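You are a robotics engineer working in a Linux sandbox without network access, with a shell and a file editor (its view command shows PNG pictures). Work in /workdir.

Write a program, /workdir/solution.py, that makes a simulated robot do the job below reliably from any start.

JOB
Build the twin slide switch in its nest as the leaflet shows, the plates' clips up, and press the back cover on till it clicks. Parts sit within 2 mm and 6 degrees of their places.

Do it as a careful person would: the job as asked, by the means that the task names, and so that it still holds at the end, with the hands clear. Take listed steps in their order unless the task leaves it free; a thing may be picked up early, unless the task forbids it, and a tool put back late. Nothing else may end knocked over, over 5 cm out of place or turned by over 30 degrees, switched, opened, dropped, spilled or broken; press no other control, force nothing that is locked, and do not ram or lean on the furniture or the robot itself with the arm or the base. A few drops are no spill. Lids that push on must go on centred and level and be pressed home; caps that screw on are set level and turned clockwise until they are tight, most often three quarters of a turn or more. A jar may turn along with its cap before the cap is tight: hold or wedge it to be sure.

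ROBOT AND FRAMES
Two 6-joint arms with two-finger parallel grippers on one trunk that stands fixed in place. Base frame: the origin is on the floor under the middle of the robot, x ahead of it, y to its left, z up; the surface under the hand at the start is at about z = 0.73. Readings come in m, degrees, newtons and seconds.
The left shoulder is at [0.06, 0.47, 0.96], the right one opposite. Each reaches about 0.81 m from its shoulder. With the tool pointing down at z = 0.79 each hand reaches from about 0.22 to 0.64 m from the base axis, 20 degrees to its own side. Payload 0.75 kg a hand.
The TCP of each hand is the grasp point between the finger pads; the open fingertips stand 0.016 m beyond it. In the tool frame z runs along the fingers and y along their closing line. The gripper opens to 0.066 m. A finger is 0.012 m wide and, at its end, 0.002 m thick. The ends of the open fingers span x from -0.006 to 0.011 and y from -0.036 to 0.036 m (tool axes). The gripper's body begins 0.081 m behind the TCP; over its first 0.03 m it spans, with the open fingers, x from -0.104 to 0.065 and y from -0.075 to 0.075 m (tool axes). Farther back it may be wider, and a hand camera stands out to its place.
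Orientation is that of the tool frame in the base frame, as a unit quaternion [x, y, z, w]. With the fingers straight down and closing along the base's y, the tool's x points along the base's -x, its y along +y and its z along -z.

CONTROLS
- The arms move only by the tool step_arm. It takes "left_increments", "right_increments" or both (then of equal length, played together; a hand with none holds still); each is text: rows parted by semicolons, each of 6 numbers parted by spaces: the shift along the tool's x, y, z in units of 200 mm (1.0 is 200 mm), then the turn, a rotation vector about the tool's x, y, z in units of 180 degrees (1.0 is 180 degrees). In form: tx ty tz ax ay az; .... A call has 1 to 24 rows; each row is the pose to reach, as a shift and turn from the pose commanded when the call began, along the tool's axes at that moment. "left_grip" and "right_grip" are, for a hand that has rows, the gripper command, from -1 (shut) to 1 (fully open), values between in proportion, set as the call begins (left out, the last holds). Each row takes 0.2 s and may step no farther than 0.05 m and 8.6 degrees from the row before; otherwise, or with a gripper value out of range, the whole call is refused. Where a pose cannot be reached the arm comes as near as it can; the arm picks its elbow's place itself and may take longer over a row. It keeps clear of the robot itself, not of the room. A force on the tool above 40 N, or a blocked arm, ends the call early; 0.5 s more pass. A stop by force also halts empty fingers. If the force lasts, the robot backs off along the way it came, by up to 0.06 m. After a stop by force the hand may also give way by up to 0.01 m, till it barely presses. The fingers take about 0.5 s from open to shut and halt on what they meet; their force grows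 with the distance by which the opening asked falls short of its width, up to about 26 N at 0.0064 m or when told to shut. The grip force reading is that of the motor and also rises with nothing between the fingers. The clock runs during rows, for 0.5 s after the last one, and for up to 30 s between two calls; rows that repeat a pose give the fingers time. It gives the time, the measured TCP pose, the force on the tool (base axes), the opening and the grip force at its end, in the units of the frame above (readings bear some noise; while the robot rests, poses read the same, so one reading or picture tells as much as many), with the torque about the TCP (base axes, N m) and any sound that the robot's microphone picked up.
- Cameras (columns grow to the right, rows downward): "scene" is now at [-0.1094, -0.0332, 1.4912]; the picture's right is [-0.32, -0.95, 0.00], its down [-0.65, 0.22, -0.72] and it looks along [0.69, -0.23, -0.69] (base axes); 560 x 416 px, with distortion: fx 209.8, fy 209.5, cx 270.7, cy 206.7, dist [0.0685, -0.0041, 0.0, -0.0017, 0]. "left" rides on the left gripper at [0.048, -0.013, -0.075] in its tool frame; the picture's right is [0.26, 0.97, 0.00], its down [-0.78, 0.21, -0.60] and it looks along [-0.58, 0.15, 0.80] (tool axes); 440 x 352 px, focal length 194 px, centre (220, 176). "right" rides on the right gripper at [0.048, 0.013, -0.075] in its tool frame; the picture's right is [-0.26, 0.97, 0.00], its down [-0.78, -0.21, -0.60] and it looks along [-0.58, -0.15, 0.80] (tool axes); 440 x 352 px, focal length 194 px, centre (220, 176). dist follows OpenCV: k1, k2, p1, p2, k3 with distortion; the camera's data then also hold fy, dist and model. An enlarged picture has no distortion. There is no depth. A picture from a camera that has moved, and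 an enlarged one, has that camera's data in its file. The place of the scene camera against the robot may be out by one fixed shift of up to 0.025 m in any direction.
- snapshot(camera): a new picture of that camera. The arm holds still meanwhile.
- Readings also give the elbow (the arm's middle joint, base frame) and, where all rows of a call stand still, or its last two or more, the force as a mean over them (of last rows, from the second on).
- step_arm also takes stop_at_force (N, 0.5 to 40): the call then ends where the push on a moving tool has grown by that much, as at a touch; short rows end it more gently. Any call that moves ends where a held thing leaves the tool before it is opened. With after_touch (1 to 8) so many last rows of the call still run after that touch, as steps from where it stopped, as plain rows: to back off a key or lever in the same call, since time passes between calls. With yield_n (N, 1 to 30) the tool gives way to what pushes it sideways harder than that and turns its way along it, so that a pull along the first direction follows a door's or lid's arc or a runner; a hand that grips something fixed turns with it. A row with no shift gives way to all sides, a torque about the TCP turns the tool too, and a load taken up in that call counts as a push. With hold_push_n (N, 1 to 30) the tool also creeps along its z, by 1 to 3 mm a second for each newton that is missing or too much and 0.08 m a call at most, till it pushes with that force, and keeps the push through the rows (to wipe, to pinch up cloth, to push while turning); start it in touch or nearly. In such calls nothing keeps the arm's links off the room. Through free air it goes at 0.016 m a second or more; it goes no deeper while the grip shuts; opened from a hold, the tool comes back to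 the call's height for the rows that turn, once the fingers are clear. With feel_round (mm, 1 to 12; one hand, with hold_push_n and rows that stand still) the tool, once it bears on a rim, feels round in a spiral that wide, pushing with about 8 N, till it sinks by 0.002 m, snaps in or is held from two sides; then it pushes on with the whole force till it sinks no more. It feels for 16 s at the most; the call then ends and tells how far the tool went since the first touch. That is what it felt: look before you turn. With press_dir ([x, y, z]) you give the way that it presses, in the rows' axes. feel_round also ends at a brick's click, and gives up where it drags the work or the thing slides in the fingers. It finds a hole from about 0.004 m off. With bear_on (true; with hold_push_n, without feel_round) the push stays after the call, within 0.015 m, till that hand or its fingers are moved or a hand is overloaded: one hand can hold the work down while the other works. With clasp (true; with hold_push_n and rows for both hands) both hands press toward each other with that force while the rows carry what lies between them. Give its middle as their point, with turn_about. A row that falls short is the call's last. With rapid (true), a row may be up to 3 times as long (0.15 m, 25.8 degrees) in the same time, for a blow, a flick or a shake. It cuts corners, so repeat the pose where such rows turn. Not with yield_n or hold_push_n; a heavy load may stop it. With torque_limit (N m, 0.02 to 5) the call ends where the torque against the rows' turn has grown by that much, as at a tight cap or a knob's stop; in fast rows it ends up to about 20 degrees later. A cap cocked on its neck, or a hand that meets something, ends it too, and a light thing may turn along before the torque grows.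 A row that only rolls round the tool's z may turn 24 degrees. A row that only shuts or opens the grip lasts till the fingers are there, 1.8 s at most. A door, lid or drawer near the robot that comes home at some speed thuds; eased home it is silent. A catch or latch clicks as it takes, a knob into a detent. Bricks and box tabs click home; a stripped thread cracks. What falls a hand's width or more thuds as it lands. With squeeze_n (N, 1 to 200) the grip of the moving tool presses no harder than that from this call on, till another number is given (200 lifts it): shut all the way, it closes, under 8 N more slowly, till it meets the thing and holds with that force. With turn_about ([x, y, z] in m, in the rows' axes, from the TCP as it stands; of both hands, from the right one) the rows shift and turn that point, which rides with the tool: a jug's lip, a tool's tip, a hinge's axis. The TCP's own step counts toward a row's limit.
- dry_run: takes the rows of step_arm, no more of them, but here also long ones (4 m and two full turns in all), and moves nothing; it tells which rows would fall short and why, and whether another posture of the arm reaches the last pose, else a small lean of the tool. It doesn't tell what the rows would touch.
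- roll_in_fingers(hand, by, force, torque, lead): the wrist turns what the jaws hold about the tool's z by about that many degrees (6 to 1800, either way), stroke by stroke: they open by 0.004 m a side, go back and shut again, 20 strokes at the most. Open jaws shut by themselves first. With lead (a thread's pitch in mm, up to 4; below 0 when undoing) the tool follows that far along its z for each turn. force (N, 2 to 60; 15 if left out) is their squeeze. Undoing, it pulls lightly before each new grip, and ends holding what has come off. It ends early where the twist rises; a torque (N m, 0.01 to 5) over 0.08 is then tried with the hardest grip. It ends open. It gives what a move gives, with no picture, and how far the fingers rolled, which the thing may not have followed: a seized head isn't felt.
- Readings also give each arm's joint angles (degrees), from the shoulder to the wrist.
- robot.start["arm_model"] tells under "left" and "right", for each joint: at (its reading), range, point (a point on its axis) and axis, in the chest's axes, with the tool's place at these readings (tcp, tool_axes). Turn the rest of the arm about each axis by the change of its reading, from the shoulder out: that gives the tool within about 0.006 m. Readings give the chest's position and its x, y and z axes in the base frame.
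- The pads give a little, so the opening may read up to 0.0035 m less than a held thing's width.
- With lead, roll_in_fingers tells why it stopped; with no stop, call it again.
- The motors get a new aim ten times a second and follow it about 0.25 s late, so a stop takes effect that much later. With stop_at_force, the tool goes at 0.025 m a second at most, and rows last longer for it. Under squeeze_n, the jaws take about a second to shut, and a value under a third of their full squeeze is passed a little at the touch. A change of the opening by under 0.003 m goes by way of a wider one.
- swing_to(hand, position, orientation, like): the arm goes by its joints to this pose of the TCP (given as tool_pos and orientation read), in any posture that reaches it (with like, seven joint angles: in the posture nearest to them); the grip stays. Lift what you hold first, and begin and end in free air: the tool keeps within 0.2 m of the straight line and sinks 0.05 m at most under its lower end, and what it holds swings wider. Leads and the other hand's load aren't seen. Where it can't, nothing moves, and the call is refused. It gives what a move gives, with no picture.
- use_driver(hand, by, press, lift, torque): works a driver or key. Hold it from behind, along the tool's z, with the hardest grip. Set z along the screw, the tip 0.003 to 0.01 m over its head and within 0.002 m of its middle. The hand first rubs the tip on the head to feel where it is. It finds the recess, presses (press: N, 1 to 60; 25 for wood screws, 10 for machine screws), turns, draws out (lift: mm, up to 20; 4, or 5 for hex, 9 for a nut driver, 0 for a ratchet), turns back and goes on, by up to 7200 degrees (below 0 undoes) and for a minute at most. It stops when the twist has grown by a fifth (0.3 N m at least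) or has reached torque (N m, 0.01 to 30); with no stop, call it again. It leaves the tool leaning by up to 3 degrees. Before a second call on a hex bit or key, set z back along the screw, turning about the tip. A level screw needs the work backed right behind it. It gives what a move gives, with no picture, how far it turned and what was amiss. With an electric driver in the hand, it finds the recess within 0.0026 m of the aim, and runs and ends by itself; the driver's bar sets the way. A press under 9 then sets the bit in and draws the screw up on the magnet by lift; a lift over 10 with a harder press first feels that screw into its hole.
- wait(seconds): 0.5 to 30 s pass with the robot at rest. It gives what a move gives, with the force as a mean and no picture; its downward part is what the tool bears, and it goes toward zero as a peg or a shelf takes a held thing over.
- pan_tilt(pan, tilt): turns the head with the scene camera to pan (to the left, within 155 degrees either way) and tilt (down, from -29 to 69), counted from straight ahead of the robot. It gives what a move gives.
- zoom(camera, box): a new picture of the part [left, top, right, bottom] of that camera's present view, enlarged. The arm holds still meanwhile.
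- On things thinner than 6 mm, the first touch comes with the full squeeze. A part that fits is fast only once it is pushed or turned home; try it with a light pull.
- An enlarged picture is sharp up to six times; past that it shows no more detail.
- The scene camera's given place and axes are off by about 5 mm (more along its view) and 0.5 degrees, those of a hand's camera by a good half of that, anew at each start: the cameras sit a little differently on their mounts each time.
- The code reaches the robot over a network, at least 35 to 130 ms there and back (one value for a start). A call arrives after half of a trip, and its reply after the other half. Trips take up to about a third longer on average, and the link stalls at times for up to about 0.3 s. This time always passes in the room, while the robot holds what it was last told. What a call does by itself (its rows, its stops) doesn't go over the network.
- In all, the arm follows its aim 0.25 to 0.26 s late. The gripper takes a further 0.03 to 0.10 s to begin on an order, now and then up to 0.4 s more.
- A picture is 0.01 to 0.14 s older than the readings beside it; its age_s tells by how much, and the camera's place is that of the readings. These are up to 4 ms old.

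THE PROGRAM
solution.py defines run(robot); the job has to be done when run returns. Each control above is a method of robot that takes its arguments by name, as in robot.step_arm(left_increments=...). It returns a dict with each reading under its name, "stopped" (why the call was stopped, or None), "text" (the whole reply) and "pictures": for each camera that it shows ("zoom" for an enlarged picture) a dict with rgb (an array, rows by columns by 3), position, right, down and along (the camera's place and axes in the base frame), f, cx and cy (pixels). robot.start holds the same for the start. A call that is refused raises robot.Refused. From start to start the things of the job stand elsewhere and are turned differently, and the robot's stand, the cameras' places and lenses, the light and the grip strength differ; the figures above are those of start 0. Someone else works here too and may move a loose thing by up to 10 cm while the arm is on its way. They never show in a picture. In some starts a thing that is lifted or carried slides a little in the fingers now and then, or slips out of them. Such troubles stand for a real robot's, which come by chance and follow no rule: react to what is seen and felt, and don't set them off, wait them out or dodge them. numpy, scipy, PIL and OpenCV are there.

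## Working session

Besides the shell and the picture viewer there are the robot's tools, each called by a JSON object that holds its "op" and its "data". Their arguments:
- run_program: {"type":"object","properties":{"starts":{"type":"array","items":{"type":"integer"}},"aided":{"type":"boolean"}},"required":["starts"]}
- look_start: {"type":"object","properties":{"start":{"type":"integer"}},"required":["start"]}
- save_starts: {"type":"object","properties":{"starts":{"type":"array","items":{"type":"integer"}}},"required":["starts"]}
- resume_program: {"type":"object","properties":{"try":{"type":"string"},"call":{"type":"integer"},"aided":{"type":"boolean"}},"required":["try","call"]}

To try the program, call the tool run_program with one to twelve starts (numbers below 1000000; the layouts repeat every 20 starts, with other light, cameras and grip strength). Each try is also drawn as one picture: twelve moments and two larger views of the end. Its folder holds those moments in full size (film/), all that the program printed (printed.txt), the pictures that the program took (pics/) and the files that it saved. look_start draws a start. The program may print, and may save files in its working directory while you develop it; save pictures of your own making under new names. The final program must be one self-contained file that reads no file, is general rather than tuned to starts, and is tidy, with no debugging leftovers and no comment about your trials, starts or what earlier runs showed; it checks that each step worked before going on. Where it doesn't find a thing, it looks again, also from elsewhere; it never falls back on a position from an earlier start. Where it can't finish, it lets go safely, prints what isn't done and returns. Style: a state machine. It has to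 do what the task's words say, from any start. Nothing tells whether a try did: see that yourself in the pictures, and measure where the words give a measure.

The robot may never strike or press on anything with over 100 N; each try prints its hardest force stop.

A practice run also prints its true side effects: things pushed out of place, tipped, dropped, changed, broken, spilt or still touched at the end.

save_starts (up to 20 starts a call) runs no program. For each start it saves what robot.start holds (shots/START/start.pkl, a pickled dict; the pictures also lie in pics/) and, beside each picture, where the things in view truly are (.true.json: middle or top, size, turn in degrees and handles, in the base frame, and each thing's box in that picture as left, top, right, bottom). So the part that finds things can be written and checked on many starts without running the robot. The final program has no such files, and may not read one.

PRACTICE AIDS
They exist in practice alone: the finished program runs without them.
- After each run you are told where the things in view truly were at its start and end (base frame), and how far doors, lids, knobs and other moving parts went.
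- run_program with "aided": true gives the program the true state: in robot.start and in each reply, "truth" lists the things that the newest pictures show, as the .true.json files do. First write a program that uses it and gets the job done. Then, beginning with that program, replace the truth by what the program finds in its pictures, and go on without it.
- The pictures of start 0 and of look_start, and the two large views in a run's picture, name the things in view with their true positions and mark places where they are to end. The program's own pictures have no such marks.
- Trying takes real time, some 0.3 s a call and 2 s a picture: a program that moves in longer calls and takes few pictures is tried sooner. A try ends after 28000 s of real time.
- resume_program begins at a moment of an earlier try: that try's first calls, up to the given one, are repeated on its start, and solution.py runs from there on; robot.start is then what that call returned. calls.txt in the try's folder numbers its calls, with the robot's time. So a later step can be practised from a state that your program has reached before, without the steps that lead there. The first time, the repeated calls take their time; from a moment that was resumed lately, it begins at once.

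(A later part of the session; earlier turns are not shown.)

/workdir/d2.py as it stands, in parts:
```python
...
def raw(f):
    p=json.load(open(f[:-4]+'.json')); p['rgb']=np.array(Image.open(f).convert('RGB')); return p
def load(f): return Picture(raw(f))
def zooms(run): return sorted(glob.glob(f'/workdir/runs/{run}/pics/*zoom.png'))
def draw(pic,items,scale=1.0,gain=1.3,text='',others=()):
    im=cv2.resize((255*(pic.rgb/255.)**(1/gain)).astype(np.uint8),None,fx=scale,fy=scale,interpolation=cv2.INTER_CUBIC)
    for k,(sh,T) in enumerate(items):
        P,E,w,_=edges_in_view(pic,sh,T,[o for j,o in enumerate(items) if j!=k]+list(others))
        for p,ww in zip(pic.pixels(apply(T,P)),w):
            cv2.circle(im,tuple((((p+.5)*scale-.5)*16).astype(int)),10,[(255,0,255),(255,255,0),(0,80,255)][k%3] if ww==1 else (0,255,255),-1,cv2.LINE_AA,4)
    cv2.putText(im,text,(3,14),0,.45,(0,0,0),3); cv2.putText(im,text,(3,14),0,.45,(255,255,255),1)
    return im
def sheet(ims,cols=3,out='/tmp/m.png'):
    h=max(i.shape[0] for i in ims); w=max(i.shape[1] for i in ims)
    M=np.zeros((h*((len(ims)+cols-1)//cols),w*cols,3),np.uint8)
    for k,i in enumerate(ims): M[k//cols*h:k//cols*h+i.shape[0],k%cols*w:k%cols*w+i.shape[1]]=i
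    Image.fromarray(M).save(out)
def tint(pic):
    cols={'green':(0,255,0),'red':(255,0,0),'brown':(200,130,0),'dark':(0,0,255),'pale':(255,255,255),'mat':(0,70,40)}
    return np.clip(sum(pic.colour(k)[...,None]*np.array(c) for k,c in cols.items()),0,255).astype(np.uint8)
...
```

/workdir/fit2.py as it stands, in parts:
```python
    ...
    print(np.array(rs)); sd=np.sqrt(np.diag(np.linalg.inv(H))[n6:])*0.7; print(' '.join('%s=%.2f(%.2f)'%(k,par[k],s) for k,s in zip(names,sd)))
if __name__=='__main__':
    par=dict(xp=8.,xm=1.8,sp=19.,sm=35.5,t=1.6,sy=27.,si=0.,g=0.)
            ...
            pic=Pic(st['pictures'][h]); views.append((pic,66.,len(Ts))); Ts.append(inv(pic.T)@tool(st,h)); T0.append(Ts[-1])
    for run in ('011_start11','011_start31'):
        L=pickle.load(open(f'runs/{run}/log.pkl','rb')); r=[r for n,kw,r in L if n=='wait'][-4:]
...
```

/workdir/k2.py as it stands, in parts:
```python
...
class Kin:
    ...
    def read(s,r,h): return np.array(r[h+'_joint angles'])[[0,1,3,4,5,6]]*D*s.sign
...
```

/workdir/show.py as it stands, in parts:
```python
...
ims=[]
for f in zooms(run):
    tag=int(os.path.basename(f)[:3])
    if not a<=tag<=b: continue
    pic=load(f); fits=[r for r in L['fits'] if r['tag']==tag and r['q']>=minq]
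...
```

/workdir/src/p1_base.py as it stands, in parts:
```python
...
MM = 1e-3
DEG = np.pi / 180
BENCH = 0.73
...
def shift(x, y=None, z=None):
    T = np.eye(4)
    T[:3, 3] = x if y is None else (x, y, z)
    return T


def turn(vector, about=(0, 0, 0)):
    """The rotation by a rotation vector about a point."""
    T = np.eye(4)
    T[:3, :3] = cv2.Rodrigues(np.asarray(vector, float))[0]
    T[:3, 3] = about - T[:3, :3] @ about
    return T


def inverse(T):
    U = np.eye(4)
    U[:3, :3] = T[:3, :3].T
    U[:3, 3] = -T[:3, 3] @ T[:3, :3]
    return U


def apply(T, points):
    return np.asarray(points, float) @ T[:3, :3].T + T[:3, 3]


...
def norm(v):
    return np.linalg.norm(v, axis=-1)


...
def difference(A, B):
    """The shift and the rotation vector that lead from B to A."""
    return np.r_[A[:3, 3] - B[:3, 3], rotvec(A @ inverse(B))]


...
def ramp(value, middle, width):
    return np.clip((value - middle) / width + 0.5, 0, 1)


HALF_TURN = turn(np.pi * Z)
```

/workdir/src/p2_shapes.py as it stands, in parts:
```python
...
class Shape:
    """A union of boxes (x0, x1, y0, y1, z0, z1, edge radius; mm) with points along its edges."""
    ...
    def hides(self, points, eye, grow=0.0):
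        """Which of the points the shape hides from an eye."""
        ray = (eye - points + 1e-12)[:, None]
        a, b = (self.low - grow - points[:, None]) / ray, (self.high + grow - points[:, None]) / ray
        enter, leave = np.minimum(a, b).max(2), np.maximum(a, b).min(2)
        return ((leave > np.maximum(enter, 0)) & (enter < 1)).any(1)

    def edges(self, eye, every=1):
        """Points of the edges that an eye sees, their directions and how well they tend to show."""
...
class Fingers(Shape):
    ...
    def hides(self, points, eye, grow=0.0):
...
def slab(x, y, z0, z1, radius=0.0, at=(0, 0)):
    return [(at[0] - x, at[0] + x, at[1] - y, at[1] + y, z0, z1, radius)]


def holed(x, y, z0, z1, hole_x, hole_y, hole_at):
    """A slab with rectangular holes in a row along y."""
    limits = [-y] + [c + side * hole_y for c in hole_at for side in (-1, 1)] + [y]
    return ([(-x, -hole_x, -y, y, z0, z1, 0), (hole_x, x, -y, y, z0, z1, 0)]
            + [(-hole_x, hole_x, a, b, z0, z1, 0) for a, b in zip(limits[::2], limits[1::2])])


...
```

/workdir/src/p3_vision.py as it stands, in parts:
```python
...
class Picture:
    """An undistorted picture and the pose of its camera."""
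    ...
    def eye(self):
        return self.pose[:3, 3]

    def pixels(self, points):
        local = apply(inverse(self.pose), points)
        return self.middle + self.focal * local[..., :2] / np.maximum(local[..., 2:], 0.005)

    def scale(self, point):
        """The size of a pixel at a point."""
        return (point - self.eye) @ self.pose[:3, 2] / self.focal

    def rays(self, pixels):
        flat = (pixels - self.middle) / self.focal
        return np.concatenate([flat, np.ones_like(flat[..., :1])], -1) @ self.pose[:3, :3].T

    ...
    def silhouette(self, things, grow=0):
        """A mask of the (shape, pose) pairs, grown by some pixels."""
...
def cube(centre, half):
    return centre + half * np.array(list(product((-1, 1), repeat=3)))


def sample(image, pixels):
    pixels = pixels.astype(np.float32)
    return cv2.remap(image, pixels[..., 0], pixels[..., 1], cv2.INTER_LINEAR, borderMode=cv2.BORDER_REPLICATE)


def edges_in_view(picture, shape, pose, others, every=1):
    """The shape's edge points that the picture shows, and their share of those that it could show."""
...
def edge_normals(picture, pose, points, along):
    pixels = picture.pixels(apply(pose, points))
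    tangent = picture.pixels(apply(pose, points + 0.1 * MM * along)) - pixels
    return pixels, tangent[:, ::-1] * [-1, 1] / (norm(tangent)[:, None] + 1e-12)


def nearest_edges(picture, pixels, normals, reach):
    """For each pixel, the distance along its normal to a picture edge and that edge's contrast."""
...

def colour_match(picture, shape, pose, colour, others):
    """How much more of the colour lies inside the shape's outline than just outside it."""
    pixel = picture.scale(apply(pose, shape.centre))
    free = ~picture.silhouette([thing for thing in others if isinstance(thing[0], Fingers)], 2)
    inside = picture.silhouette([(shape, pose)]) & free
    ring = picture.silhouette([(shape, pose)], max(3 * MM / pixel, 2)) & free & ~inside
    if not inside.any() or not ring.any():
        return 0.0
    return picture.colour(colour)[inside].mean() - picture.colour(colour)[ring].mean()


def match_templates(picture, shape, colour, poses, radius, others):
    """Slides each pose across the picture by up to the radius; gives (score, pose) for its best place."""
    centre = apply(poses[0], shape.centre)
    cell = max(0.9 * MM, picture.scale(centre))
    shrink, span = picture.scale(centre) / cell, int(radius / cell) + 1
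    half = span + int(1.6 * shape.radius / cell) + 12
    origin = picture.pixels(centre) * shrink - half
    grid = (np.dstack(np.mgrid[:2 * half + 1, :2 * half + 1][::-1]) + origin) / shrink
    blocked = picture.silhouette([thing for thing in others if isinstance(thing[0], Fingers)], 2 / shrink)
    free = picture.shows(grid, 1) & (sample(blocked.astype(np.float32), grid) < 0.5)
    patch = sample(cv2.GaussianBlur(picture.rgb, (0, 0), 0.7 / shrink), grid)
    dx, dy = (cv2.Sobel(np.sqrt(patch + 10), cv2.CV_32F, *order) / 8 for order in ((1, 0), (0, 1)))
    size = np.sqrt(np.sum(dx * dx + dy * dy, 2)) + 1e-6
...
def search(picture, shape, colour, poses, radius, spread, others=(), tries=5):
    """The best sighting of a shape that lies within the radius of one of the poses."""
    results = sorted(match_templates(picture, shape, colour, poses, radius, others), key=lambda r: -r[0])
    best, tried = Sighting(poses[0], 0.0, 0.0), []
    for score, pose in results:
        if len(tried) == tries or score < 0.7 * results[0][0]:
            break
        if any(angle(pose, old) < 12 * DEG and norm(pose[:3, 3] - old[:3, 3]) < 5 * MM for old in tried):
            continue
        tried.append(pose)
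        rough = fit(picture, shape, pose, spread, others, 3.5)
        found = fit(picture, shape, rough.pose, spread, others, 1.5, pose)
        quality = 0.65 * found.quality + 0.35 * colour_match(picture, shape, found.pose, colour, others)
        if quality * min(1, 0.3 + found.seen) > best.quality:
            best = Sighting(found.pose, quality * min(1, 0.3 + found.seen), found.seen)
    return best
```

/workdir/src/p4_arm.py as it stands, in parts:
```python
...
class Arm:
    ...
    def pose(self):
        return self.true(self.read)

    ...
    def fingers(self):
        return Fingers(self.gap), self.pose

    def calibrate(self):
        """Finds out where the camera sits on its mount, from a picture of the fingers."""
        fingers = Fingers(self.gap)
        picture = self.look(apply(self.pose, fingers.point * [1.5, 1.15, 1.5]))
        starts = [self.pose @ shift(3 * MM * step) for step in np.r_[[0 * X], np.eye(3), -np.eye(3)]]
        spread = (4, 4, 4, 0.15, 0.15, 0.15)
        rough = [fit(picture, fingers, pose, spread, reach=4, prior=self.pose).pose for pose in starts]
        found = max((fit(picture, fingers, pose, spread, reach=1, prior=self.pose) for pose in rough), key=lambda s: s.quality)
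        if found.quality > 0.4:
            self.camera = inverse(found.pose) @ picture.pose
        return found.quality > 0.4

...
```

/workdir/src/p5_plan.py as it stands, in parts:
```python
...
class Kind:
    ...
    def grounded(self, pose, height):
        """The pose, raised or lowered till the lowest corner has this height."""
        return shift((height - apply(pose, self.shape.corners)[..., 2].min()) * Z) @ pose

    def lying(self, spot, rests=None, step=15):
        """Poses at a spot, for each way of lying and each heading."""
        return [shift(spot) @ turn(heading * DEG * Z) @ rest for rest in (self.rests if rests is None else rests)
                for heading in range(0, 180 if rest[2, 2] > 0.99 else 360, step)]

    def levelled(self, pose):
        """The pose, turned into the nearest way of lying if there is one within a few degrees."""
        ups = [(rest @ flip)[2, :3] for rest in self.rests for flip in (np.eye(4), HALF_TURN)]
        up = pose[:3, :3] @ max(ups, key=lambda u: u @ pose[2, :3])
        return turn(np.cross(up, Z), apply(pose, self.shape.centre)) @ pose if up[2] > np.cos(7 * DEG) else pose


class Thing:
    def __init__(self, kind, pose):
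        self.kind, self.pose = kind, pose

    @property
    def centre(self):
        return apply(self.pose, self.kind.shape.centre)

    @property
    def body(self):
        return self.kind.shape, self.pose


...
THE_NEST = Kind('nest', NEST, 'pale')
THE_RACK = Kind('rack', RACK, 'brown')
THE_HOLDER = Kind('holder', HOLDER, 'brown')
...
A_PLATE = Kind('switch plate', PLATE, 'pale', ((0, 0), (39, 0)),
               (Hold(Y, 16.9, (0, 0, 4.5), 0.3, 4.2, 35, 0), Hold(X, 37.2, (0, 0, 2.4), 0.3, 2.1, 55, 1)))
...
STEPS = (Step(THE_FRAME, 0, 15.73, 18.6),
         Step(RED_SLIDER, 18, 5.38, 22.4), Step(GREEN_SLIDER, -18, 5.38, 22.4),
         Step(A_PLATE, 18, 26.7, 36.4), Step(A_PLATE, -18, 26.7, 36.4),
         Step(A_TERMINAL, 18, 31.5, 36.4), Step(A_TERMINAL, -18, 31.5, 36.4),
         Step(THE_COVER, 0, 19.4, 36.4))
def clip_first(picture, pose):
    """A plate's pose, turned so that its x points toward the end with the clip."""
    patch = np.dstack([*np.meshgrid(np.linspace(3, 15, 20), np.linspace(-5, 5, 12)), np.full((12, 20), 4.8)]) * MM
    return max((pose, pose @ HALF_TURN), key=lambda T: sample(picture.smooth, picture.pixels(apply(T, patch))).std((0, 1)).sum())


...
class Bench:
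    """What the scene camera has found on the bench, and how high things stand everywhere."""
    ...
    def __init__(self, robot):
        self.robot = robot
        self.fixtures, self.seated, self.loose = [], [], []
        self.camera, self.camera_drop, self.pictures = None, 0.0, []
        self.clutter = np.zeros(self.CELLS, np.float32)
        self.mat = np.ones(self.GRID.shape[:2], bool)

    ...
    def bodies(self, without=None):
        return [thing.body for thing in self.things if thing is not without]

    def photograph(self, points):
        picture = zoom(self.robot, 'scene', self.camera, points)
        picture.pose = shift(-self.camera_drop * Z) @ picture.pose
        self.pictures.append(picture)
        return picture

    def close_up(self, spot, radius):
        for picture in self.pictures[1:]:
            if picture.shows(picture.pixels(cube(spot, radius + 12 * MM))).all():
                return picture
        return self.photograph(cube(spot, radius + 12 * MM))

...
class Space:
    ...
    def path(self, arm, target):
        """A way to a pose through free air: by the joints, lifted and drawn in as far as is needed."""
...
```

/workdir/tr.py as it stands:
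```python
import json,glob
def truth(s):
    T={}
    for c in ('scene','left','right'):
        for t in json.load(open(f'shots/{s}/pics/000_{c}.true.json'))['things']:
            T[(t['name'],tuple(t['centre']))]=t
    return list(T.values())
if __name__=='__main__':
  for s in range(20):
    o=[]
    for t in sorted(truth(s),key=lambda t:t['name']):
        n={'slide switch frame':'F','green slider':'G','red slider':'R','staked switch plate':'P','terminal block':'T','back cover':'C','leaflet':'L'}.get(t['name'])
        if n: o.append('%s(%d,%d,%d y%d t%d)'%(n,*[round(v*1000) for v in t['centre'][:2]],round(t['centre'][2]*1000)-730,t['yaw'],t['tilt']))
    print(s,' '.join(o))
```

View /tmp/m.png

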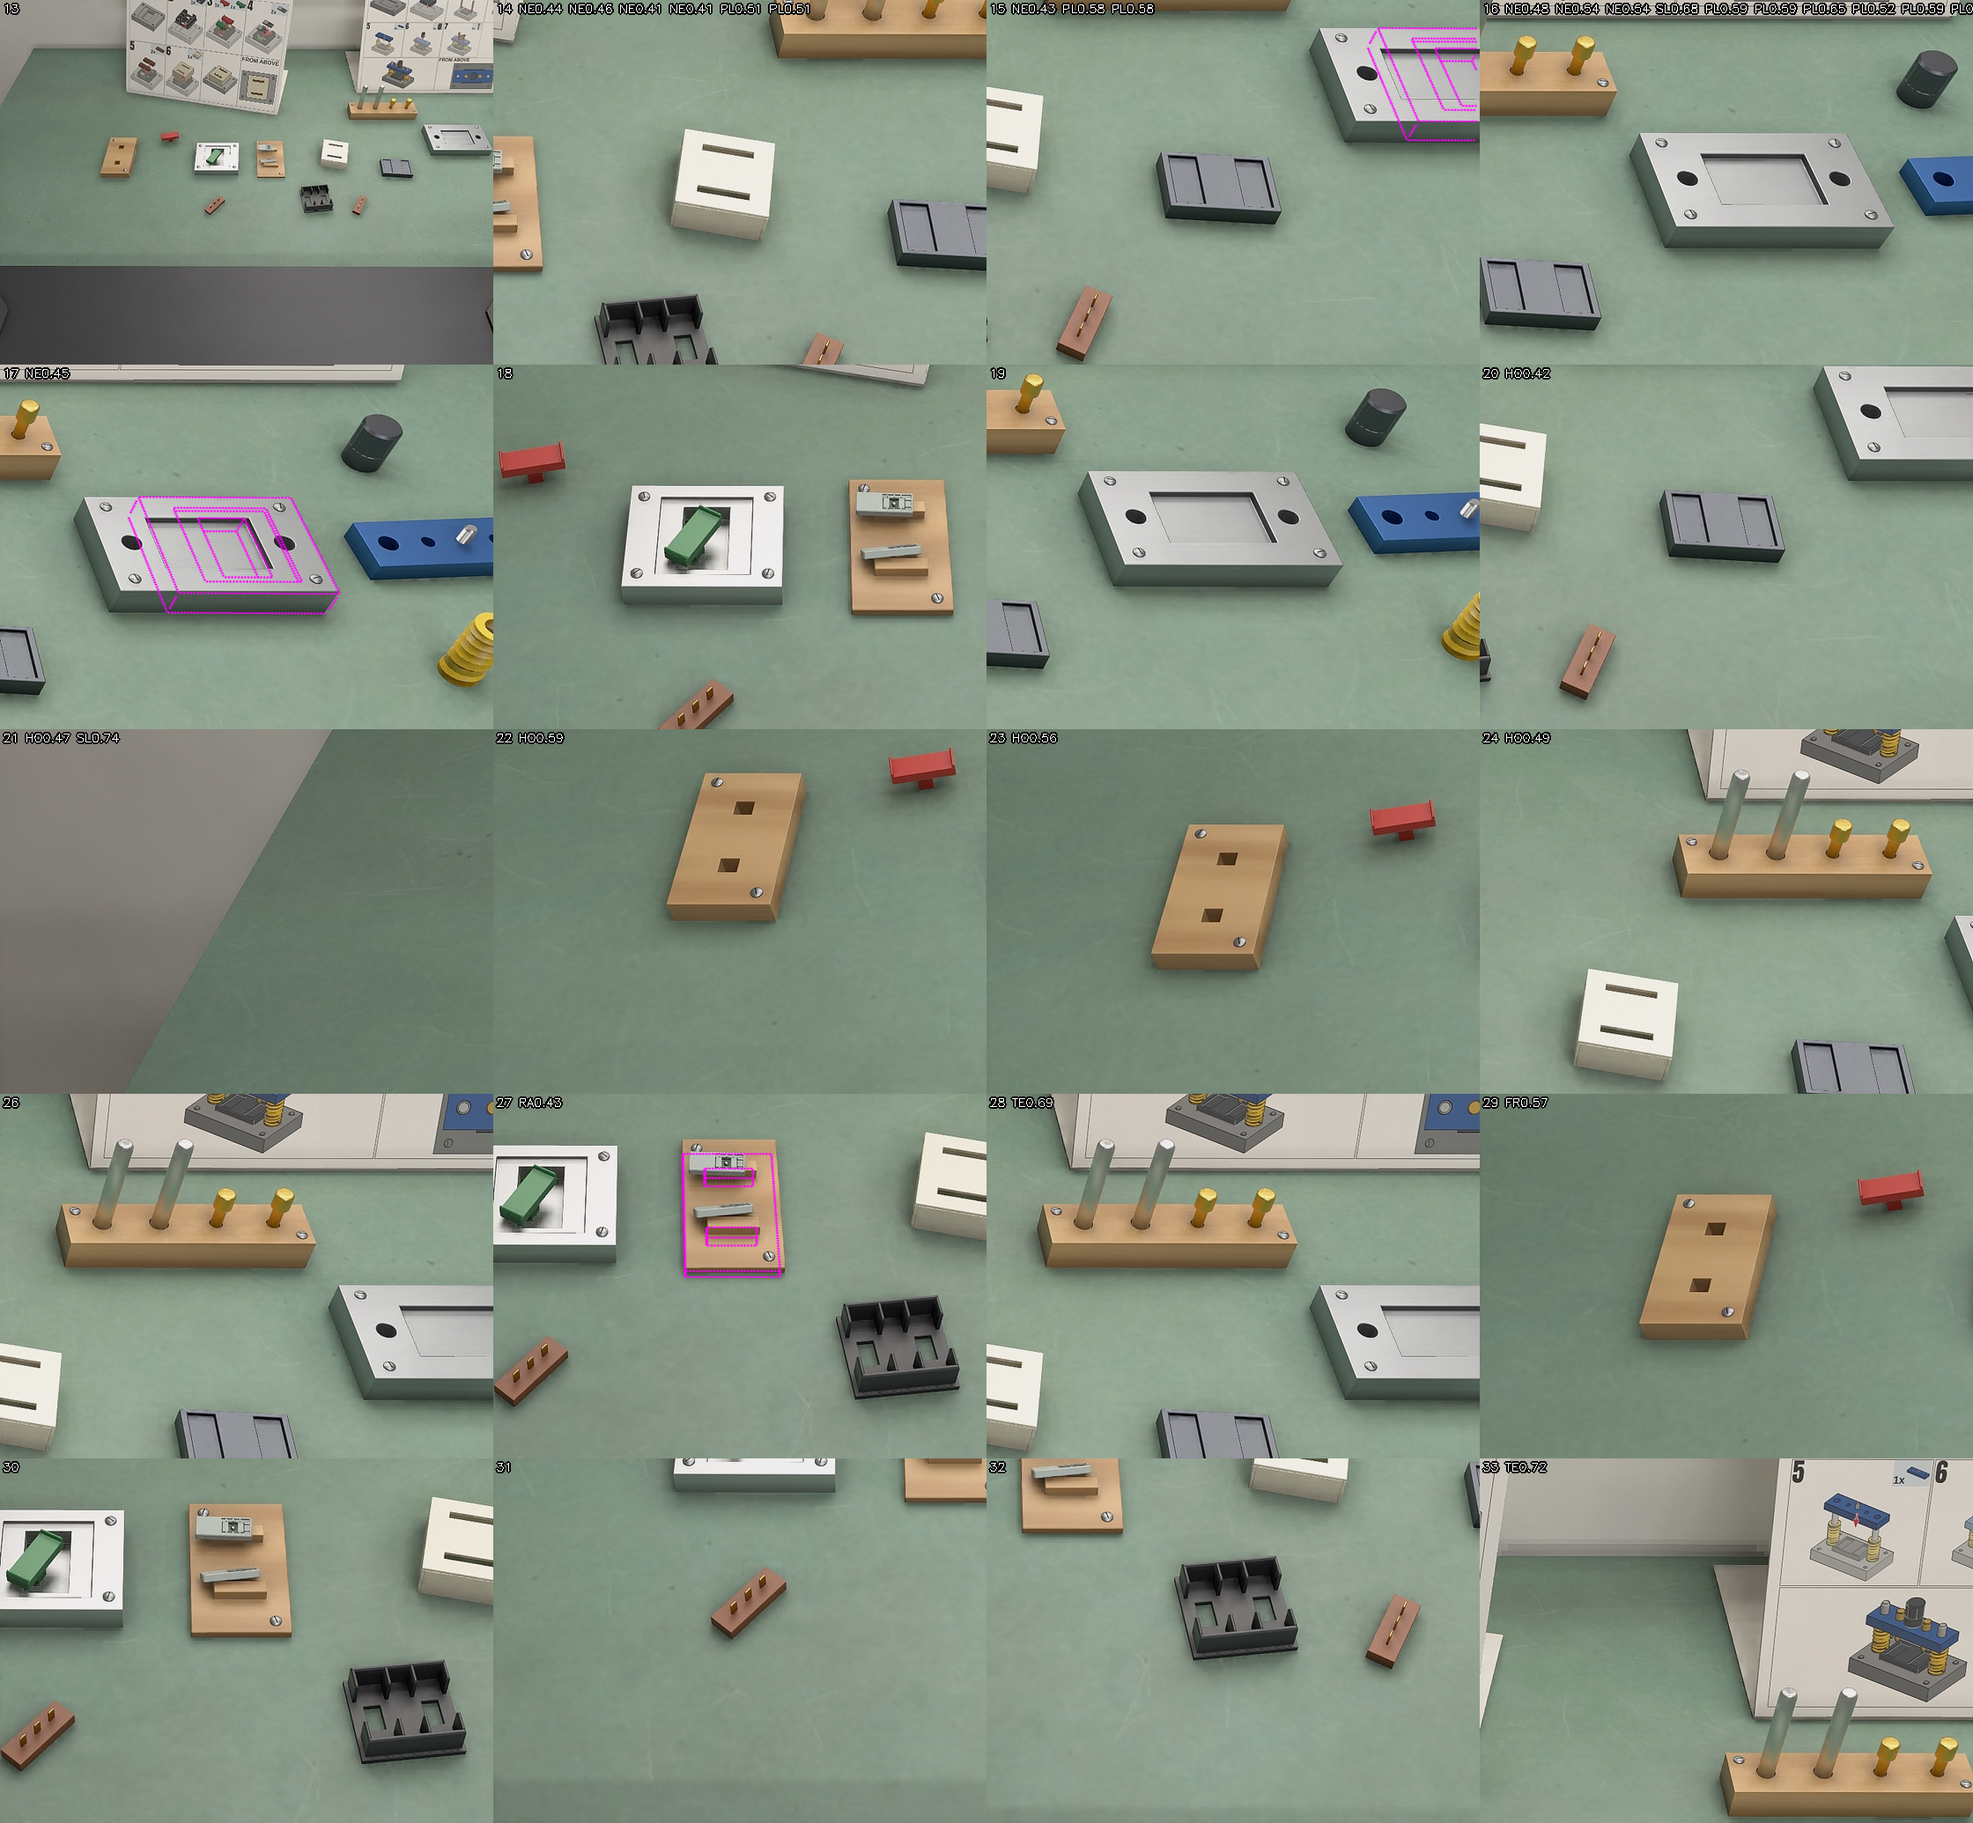

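```bash
cd /workdir && head -16 runs/020_start6/calls.txt; ls runs/020_start6/pics | head -12; python3 - <<'E'
import pickle
L=pickle.load(open('/workdir/runs/020_start6/log.pkl','rb'))
for n,c in enumerate(L['calls'][:14]): print(n,c[0],c[2].get('time_s'),c[1].get('box'))
E
```

```text
1 0.8 s swing_to
2 0.8 s zoom
3 6.5 s step_arm
4 9.3 s step_arm
5 10.1 s swing_to
6 10.1 s zoom
7 15.8 s step_arm
8 18.4 s step_arm
9 19.5 s pan_tilt
10 19.5 s snapshot
11 19.6 s zoom
12 20.0 s zoom
13 20.5 s zoom
14 21.0 s zoom
15 21.4 s zoom
16 21.8 s zoom
000_left.json
000_left.png
000_right.json
000_right.png
000_scene.json
000_scene.png
002_zoom.json
002_zoom.png
007_zoom.json
007_zoom.png
012_scene.json
012_scene.png
0 start 0.0 None
1 swing_to 0.8 None
2 zoom None [0, 0, 440, 352]
3 step_arm 6.5 None
4 step_arm 9.3 None
5 swing_to 10.1 None
6 zoom None [3, 3, 440, 352]
7 step_arm 15.8 None
8 step_arm 18.4 None
9 pan_tilt 19.5 None
10 snapshot None None
11 zoom None [99, 96, 443, 352]
12 zoom None [289, 169, 383, 238]
13 zoom None [333, 178, 426, 247]
```

```bash
cd /workdir && python3 - <<'E'
s=open('src/p3_vision.py').read()
a=s.index("def colour_match("); b=s.index("def match_templates(")
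s=s[:a]+'''def colour_match(picture, shape, pose, colour, others):
    """How much more of the colour lies inside the shape's outline than just outside it, on its worst sides."""
    centre = apply(pose, shape.centre)
    band = max(2.5 * MM / picture.scale(centre), 2)
    inside = picture.silhouette([(shape, pose)])
    depth, distance = (cv2.distanceTransform(mask.astype(np.uint8), cv2.DIST_L2, 3) for mask in (inside, ~inside))
    v, u = np.nonzero((depth + distance > 1) & (depth + distance <= 1 + band))
    keep = np.ones(len(u), bool)
    for other, other_pose in others if len(u) else ():
        if norm(apply(other_pose, other.centre) - centre) < 0.15:
            back = inverse(other_pose)
            near = picture.eye + picture.rays(np.c_[u, v]) * picture.scale(centre) * picture.focal
            keep &= ~other.hides(apply(back, near), apply(back, picture.eye), 0.6 * MM)
    u, v = u[keep], v[keep]
    column, row = picture.pixels(centre)
    sector = (np.arctan2(v - row, u - column) // (np.pi / 4)) % 8
    amount, within = picture.colour(colour)[v, u], inside[v, u]
    contrasts = np.sort([amount[(sector == k) & within].mean() - amount[(sector == k) & ~within].mean()
                         for k in range(8) if min(np.sum((sector == k) & within), np.sum((sector == k) & ~within)) > 5])
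    return (contrasts.mean() + contrasts[:2].mean()) / 2 if len(contrasts) > 2 else 0.0


'''+s[b:]
s=s.replace("0.65 * found.quality + 0.35 * colour_match","0.6 * found.quality + 0.4 * colour_match")
open('src/p3_vision.py','w').write(s)

s=open('src/p4_arm.py').read()
s=s.replace("fingers.point * [1.5, 1.15, 1.5]","fingers.point[fingers.point[:, 2] > -12 * MM] * [1.3, 1.15, 1.5]")
open('src/p4_arm.py','w').write(s)

s=open('src/p5_plan.py').read()
a=s.index("    def photograph("); b=s.index("    @property\n    def nest")
s=s[:a]+'''    def close_up(self, spot):
        """The enlarged picture of the patch of bench that the spot lies in."""
        patch = min(product((0.33, 0.55), (-0.36, -0.12, 0.12, 0.36)), key=lambda middle: norm(middle - spot[:2]))
        if patch not in self.close_ups:
            self.close_ups[patch] = zoom(self.robot, 'scene', self.camera, cube(np.r_[patch, BENCH], 30 * MM))
        return self.close_ups[patch]

    def from_above(self, image, height):
        return sample(image, self.overview.pixels(np.dstack([self.GRID, np.full(self.GRID.shape[:2], BENCH + height)])))

    def blobs(self, kind):
        """Spots where the overview shows the kind's colour, the likeliest first."""
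        overview = self.overview
        known = [thing.body for thing in self.things if thing not in self.fixtures or thing.kind.colour == kind.colour]
        colour = self.from_above(overview.colour(kind.colour) * ~overview.silhouette(known, 1), kind.shape.centre[2] + 4 * MM)
        ground = self.from_above(np.maximum(overview.colour('mat'), overview.silhouette(self.bodies(), 1)), 0)
        size = kind.shape.radius / (5 * MM)
        score = cv2.GaussianBlur(colour, (0, 0), size) - cv2.GaussianBlur(colour, (0, 0), size * 2)
        score *= ramp(cv2.GaussianBlur(ground, (0, 0), size * 3), 0.3, 0.3)
        score *= np.all(np.abs(self.GRID - (0.45, 0)) < (0.26, 0.54), 2)
        peaks = (score == cv2.dilate(score, np.ones((int(size) * 4 + 1,) * 2, np.uint8))) & (score > 0.04)
        return self.GRID[peaks][np.argsort(-score[peaks])]

    def find(self, kind):
        """Looks closely at the likeliest spots for one more thing of a kind."""
        best, least = None, 0.45
        for x, y in self.blobs(kind)[:8]:
            spot = np.array([x, y, self.ground(x, y)])
            picture = self.close_up(spot)
            found = search(picture, kind.shape, kind.colour, kind.lying(spot), 12 * MM + kind.shape.radius / 4,
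                           (20, 20, 12, 2, 2, 10), self.bodies())
            thing = Thing(kind, kind.levelled(clip_first(picture, found.pose) if kind is A_PLATE else found.pose))
            height = kind.grounded(thing.pose, spot[2])[2, 3] - thing.pose[2, 3] + thing.centre[2]
            thing.pose = shift(picture.ground(picture.pixels(thing.centre), height) - thing.centre) @ thing.pose
            if found.quality > least and all(norm(thing.centre - other.centre) > 12 * MM for other in self.loose):
                best, least = thing, found.quality
            if least > 0.7:
                break
        return [best] if best else []

    def survey(self, kinds, pan):
        """Maps the fixtures, one loose thing for each of the kinds, and whatever else is in the way."""
        self.robot.pan_tilt(pan=pan, tilt=50)
        self.camera = Picture(self.robot.snapshot(camera='scene')['pictures']['scene']).pose
        overview = zoom(self.robot, 'scene', self.camera, [(x, y, BENCH) for x in (0.35, 0.7) for y in (-0.5, 0.5)])
        self.overview, self.close_ups, self.loose = overview, {}, []
        if not self.fixtures:
            self.fixtures = self.find(THE_NEST)
        for kind in (THE_RACK, THE_HOLDER):
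            if self.fixtures and kind not in [thing.kind for thing in self.fixtures]:
                self.fixtures += self.find(kind)
        for thing in self.fixtures:
            thing.pose = max((thing.pose, thing.pose @ HALF_TURN), key=lambda T: T[0, 1])
        for kind in sorted(kinds, key=lambda kind: -kind.shape.radius):
            self.loose += self.find(kind)
        free = cv2.medianBlur(np.maximum(overview.colour('mat'), overview.silhouette(self.bodies(), 3)), 5)
        self.mat = self.from_above(free, 0) > 0.4
        solid, clutter = np.maximum.accumulate(self.mat), np.zeros(self.mat.shape, np.float32)
        for height in np.array([2, 8, 16, 26, 40, 60, 90, 130, 200]) * MM:
            solid = solid & (self.from_above(free, height) < 0.4)
            clutter[solid] = height
        self.clutter = cv2.resize(clutter, self.CELLS[::-1], interpolation=cv2.INTER_NEAREST)

'''+s[b:]
s=s.replace("self.camera, self.camera_drop, self.pictures = None, 0.0, []","self.camera, self.overview, self.close_ups = None, None, {}")
open('src/p5_plan.py','w').write(s)

s=open('show.py').read()
s=s.replace("for f in zooms(run):\n    tag=int(os.path.basename(f)[:3])\n","for f,tag in zip(zooms(run),[n for n,c in enumerate(L['calls']) if c[0]=='zoom']):\n")
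open('show.py','w').write(s)
E
cat > fake.py <<'E'
from d2 import *
class Fake:
    """Serves a run's first survey pictures by nearest box."""
    def __init__(s,run):
        s.L=pickle.load(open(f'/workdir/runs/{run}/log.pkl','rb')); C=s.L['calls']
        s.start=dict(C[0][2],pictures={c:raw(f'/workdir/runs/{run}/pics/000_{c}.png') for c in('left','right','scene')})
        first=[n for n,c in enumerate(C) if c[0]=='snapshot'][0]; last=next((n for n,c in enumerate(C) if n>first and c[0]!='zoom'),len(C))
        s.z=[(np.array(C[n][1]['box']),f) for f,n in zip(zooms(run),[n for n,c in enumerate(C) if c[0]=='zoom']) if first<n<last]
        s.snap=sorted(glob.glob(f'/workdir/runs/{run}/pics/*scene.png'))[1]
    def pan_tilt(s,**k): pass
    def snapshot(s,**k): return {'pictures':{'scene':raw(s.snap)}}
    def zoom(s,camera,box): return {'pictures':{'zoom':raw(min(s.z,key=lambda z:norm(z[0]-box))[1])}}
E
cat > t_sv.py <<'E'
import fake,d2
from fake import *
_s=d2.search; rec=[]
def S(pic,shape,*a,**k):
    r=_s(pic,shape,*a,**k); rec.append((pic,shape,r,colour_match(pic,shape,r.pose,a[0],a[4]))); return r
d2.search=S
ims=[]
for run in sys.argv[1:]:
    rec.clear(); t0=time.time(); B=Bench(Fake(run)); B.survey([s.kind for s in STEPS],0); T=truth(int(run.split('start')[1])%20)
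    print(run,'%.1fs'%(time.time()-t0),len(B.things))
    used=[]
    for th in B.things:
        k=min((k for k,r in enumerate(rec) if r[1] is th.kind.shape and norm(apply(r[2].pose,r[1].centre)-th.centre)<.03),key=lambda k:-rec[k][2].quality+50*norm(apply(rec[k][2].pose,rec[k][1].centre)-th.centre)//1)
        pic,shape,r,cm=rec[k]; t=min(T,key=lambda t:norm(t['centre']-th.centre)); c=th.centre
        false=[x[2].quality for x in rec if x[1] is shape and all(norm(apply(x[2].pose,shape.centre)-o.centre)>.03 for o in B.things if o.kind.shape is shape)]
        print('  %-12s q%.2f c%.2f false %.2f'%(th.kind.name[:12],r.quality,cm,max(false,default=0)),np.round(c*1000),'yaw %.0f tilt %.0f'%(np.arctan2(th.pose[1,0],th.pose[0,0])/DEG,np.arccos(min(1,th.pose[2,2]))/DEG), *((t['name'][:6],np.round((c-t['centre'])*1000),t['yaw'],t['tilt']) if norm(t['centre']-c)<.03 and th in B.loose else ()))
        u,v=(pic.pixels(c)*1.5).astype(int); im=np.pad(draw(pic,[(shape,r.pose)],1.5),((110,110),(110,110),(0,0)))[v+20:v+200,u+20:u+200]; ims.append(im)
    ims+=[ims[0]*0]*(-len(ims)%11)
sheet(ims,11)
E
export OMP_NUM_THREADS=1 OPENBLAS_NUM_THREADS=1; rm -f /tmp/m.png; python3 t_sv.py 020_start0 020_start6 020_start13
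```

```text
020_start0 10.3s 11
  nest         q0.50 c0.30 false 0.31 [488.  30. 739.] yaw -90 tilt 0
  rack         q0.53 c0.59 false 0.48 [ 653. -356.  737.] yaw -0 tilt 0Traceback (most recent call last):
  File "/workdir/t_sv.py", line 13, in <module>
    k=min((k for k,r in enumerate(rec) if r[1] is th.kind.shape and norm(apply(r[2].pose,r[1].centre)-th.centre)<.03),key=lambda k:-rec[k][2].quality+50*norm(apply(rec[k][2].pose,rec[k][1].centre)-th.centre)//1)
ValueError: min() iterable argument is empty
```

View /tmp/m.png

```text
The path /tmp/m.png does not exist. Please provide a valid path.
```

```bash
cd /workdir && cat > t1.py <<'E'
from fake import *
ims=[]
for run,ny in (('020_start0',.03),('020_start6',.06),('020_start13',.06)):
    F=Fake(run); B=Bench(F); B.camera=Picture(F.snapshot()['pictures']['scene']).pose
    for kind,y in ((THE_NEST,ny),(THE_RACK,ny-.125),(THE_HOLDER,ny+.23)):
        spot=np.array([.485,y,BENCH]); pic=B.close_up(spot)
        r=search(pic,kind.shape,kind.colour,kind.lying(spot),.025,(20,20,12,2,2,10))
        print(kind.name,r.quality,colour_match(pic,kind.shape,r.pose,kind.colour,[]),r.pose[:3,3]*1000)
        u,v=(pic.pixels(apply(r.pose,kind.shape.centre))*2).astype(int)
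        for im in (draw(pic,[(kind.shape,r.pose)],2),cv2.resize(tint(pic),None,fx=2,fy=2)): ims.append(np.pad(im,((150,150),(150,150),(0,0)))[v:v+300,u:u+300])
sheet(ims,6)
E
export OMP_NUM_THREADS=1 OPENBLAS_NUM_THREADS=1; rm -f /tmp/m.png; python3 t1.py
```

```text
nest 0.5253069902270726 0.30183396 [473.11  29.01 748.65]
rack 0.39495815748429536 0.15287097 [481.84 -94.06 729.95]
holder 0.4186978053596851 0.24223907 [485.07 259.57 731.93]
nest 0.6166429140230598 0.3348771 [488.01  66.56 752.68]
rack 0.32184418723154745 0.11347917 [505.44 -56.29 723.51]
holder 0.4643532992074502 0.25397897 [489.04 299.2  749.99]
nest 0.6216094363801327 0.32372957 [485.35  61.76 745.48]
rack 0.29071332726343135 0.01423718 [496.6 -60.8 717.9]
holder 0.4752043931980894 0.2563904 [486.84 293.46 744.04]
```

View /tmp/m.png

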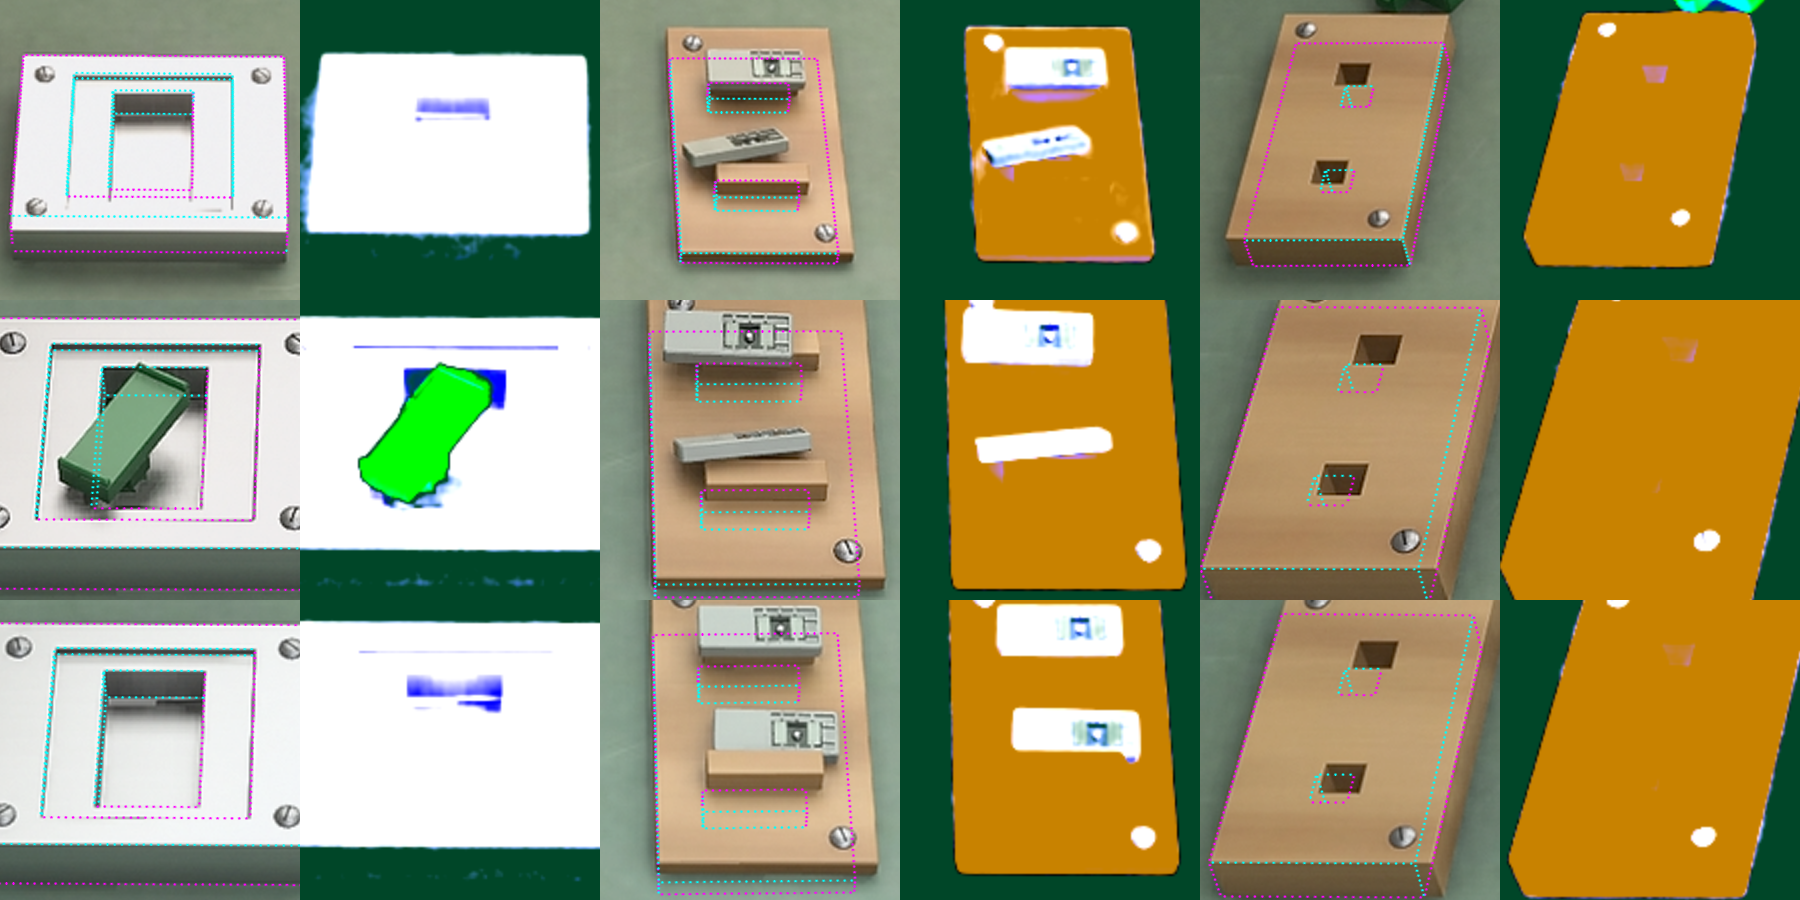

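```bash
cd /workdir && cat > dims.py <<'E'
from fake import *
def residual(pic,shape,pose,span,others=()):
    P,E,w,_=edges_in_view(pic,shape,pose,others); px,n=edge_normals(pic,pose,P,E); m,c=nearest_edges(pic,px,n,span); return P,px,n,m,w*np.minimum(c/12,1)
def solve(make,p,views,spreads,iters=7,sig=None):
    """views: [pic,pose,others]; joint LS on shape parameters and poses. make(p)->Shape; derivative by nearest points."""
    p=np.array(p,float); p0=p.copy(); sig=np.full(len(p),3.) if sig is None else np.array(sig); priors=[v[1] for v in views]
    for it in range(iters):
        sh=make(p); shs=[make(p+.02*e) for e in np.eye(len(p))]; N=len(p)+6*len(views); H=np.zeros((N,N)); g=np.zeros(N); rms=[]
        H[:len(p),:len(p)]=np.diag(1/sig**2); g[:len(p)]=-(p-p0)/sig**2
        for k,(pic,pose,others) in enumerate(views):
            sc=pic.scale(apply(pose,sh.centre)); span=max(2,(2.5*.7**it)*MM/sc)
            P,px,n,m,w=residual(pic,sh,pose,span,others); w=w/(1+(m/(.35*span))**2)**2/(1+(.2*MM/sc)**2); J=np.zeros((len(P),N)); eye=apply(inverse(pose),pic.eye)
            for j,s2 in enumerate(shs):
                Q=s2.edges(eye)[0]; D=norm(P[:,None]-Q[None]); Q=Q[D.argmin(1)]; d=np.sum((pic.pixels(apply(pose,Q))-px)*n,1)/.02; J[:,j]=np.where(np.abs(d)<3*MM/sc,d,0)
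            c=apply(pose,sh.centre); o=len(p)+6*k
            for j in range(6):
                e=np.eye(6)[j]*.01; T=shift(e[:3]*MM)@turn(e[3:]*DEG,c)@pose; J[:,o+j]=np.sum((pic.pixels(apply(T,P))-px)*n,1)/.01
            H+=J.T@(J*w[:,None]); g+=J.T@(w*m); s=1/np.array(spreads[k])**2; H[o:o+6,o:o+6]+=np.diag(s); g[o:o+6]-=s*difference(pose@shift(sh.centre),priors[k]@shift(sh.centre))/np.repeat([MM,DEG],3); rms.append(np.sqrt(np.sum(w*m*m)/w.sum())*sc/MM)
        d=np.linalg.solve(H,g); p+=d[:len(p)]
        for k,v in enumerate(views):
            e=d[len(p)+6*k:][:6]; v[1]=shift(e[:3]*MM)@turn(e[3:]*DEG,apply(v[1],sh.centre))@v[1]
    print(p,'rms mm',np.array(rms),'\n z',np.array([v[1][2,3]-BENCH for v in views])/MM); return p
nest=lambda p:Shape(slab(p[0],p[1],0,p[2])+holed(p[0],p[1],p[2],p[3],p[5],p[6],(0,))+holed(p[0],p[1],p[3],p[4],p[7],p[8],(0,)),2.0)
rack=lambda p:Shape(slab(p[0],p[1],0,p[2])+slab(p[3],p[4],p[2],p[5],0,(0,-p[6]))+slab(p[3],p[4],p[2],p[5],0,(0,p[6])),2.0)
holder=lambda p:Shape(holed(p[0],p[1],0,p[2],p[3],p[3],(-p[4],p[4])),2.0)
if __name__=='__main__':
  ims=[]
  for make,p,dy,col,hand in ((nest,np.array([49.3,41.6,3.4,15.73,18.6,15.05,25.7,29.8,31.95])*1.025,0,'pale',range(0,6)),(rack,[32,54,6,17,4.3,14,24],-.125,'brown',range(29,33)),(holder,[32,56,16,6,24],.23,'brown',range(33,36))):
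    sh=make(p); views=[]; spreads=[]
    for run,ny in (('020_start0',.025),('020_start6',.07),('020_start13',.065)):
        F=Fake(run); B=Bench(F); B.camera=Picture(F.snapshot()['pictures']['scene']).pose; spot=np.array([.485,ny+dy,BENCH]); pic=B.close_up(spot)
        r=search(pic,sh,col,[shift(spot)@turn(-90*DEG*Z)],.025,(20,20,.1,.5,.5,10)); views.append([pic,r.pose,[]]); spreads.append((20,20,.1,.3,.3,3))
    for run in ('011_start11','011_start31'):
        for k in hand:
            pic=load(zooms(run)[k]); r=search(pic,sh,col,[shift(.495,.22+dy,BENCH)@turn(-90*DEG*Z)],.025,(20,20,8,2,2,5))
            if r.quality>.45: views.append([pic,r.pose,[]]); spreads.append((20,20,20,3,3,3))
    p=solve(make,p,views,spreads); sh=make(p)
    for v in views[:1]+views[3::2][:3]: ims.append(cv2.resize(draw(v[0],[(sh,v[1])]),(440,340)))
    ims+=[ims[0]*0]*(-len(ims)%4)
  sheet(ims,4)
E
export OMP_NUM_THREADS=1 OPENBLAS_NUM_THREADS=1; rm -f /tmp/m.png; python3 dims.py
```

```text
[50.56 42.62  3.32 15.99 19.01 15.45 26.4  30.64 32.77] rms mm [0.18 0.16 0.18 0.15 0.07 0.1  0.11 0.09 0.13 0.1  0.07 0.09 0.1  0.09 0.12] 
 z [ 0.01  0.02 -0.02 -1.29 -3.68 -3.07  3.78 -0.9   1.75 -4.92 -7.75 -6.36  0.08 -6.82 -2.36]
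[31.92 54.34  5.07 16.86  4.41 12.85 24.2 ] rms mm [0.23 0.2  0.14 0.1  0.09 0.12 0.1  0.07 0.08 0.08] 
 z [-0.02  0.02 -0.01 -0.95 -1.39 -5.95  4.28 -2.89 -4.88  1.46]
[32.42 55.79 16.85  6.03 24.  ] rms mm [0.16 0.15 0.15 0.06 0.07 0.07 0.07 0.07 0.07] 
 z [ 0.    0.03 -0.01  0.08 -2.42  3.56 -5.   -6.52 -0.23]
```

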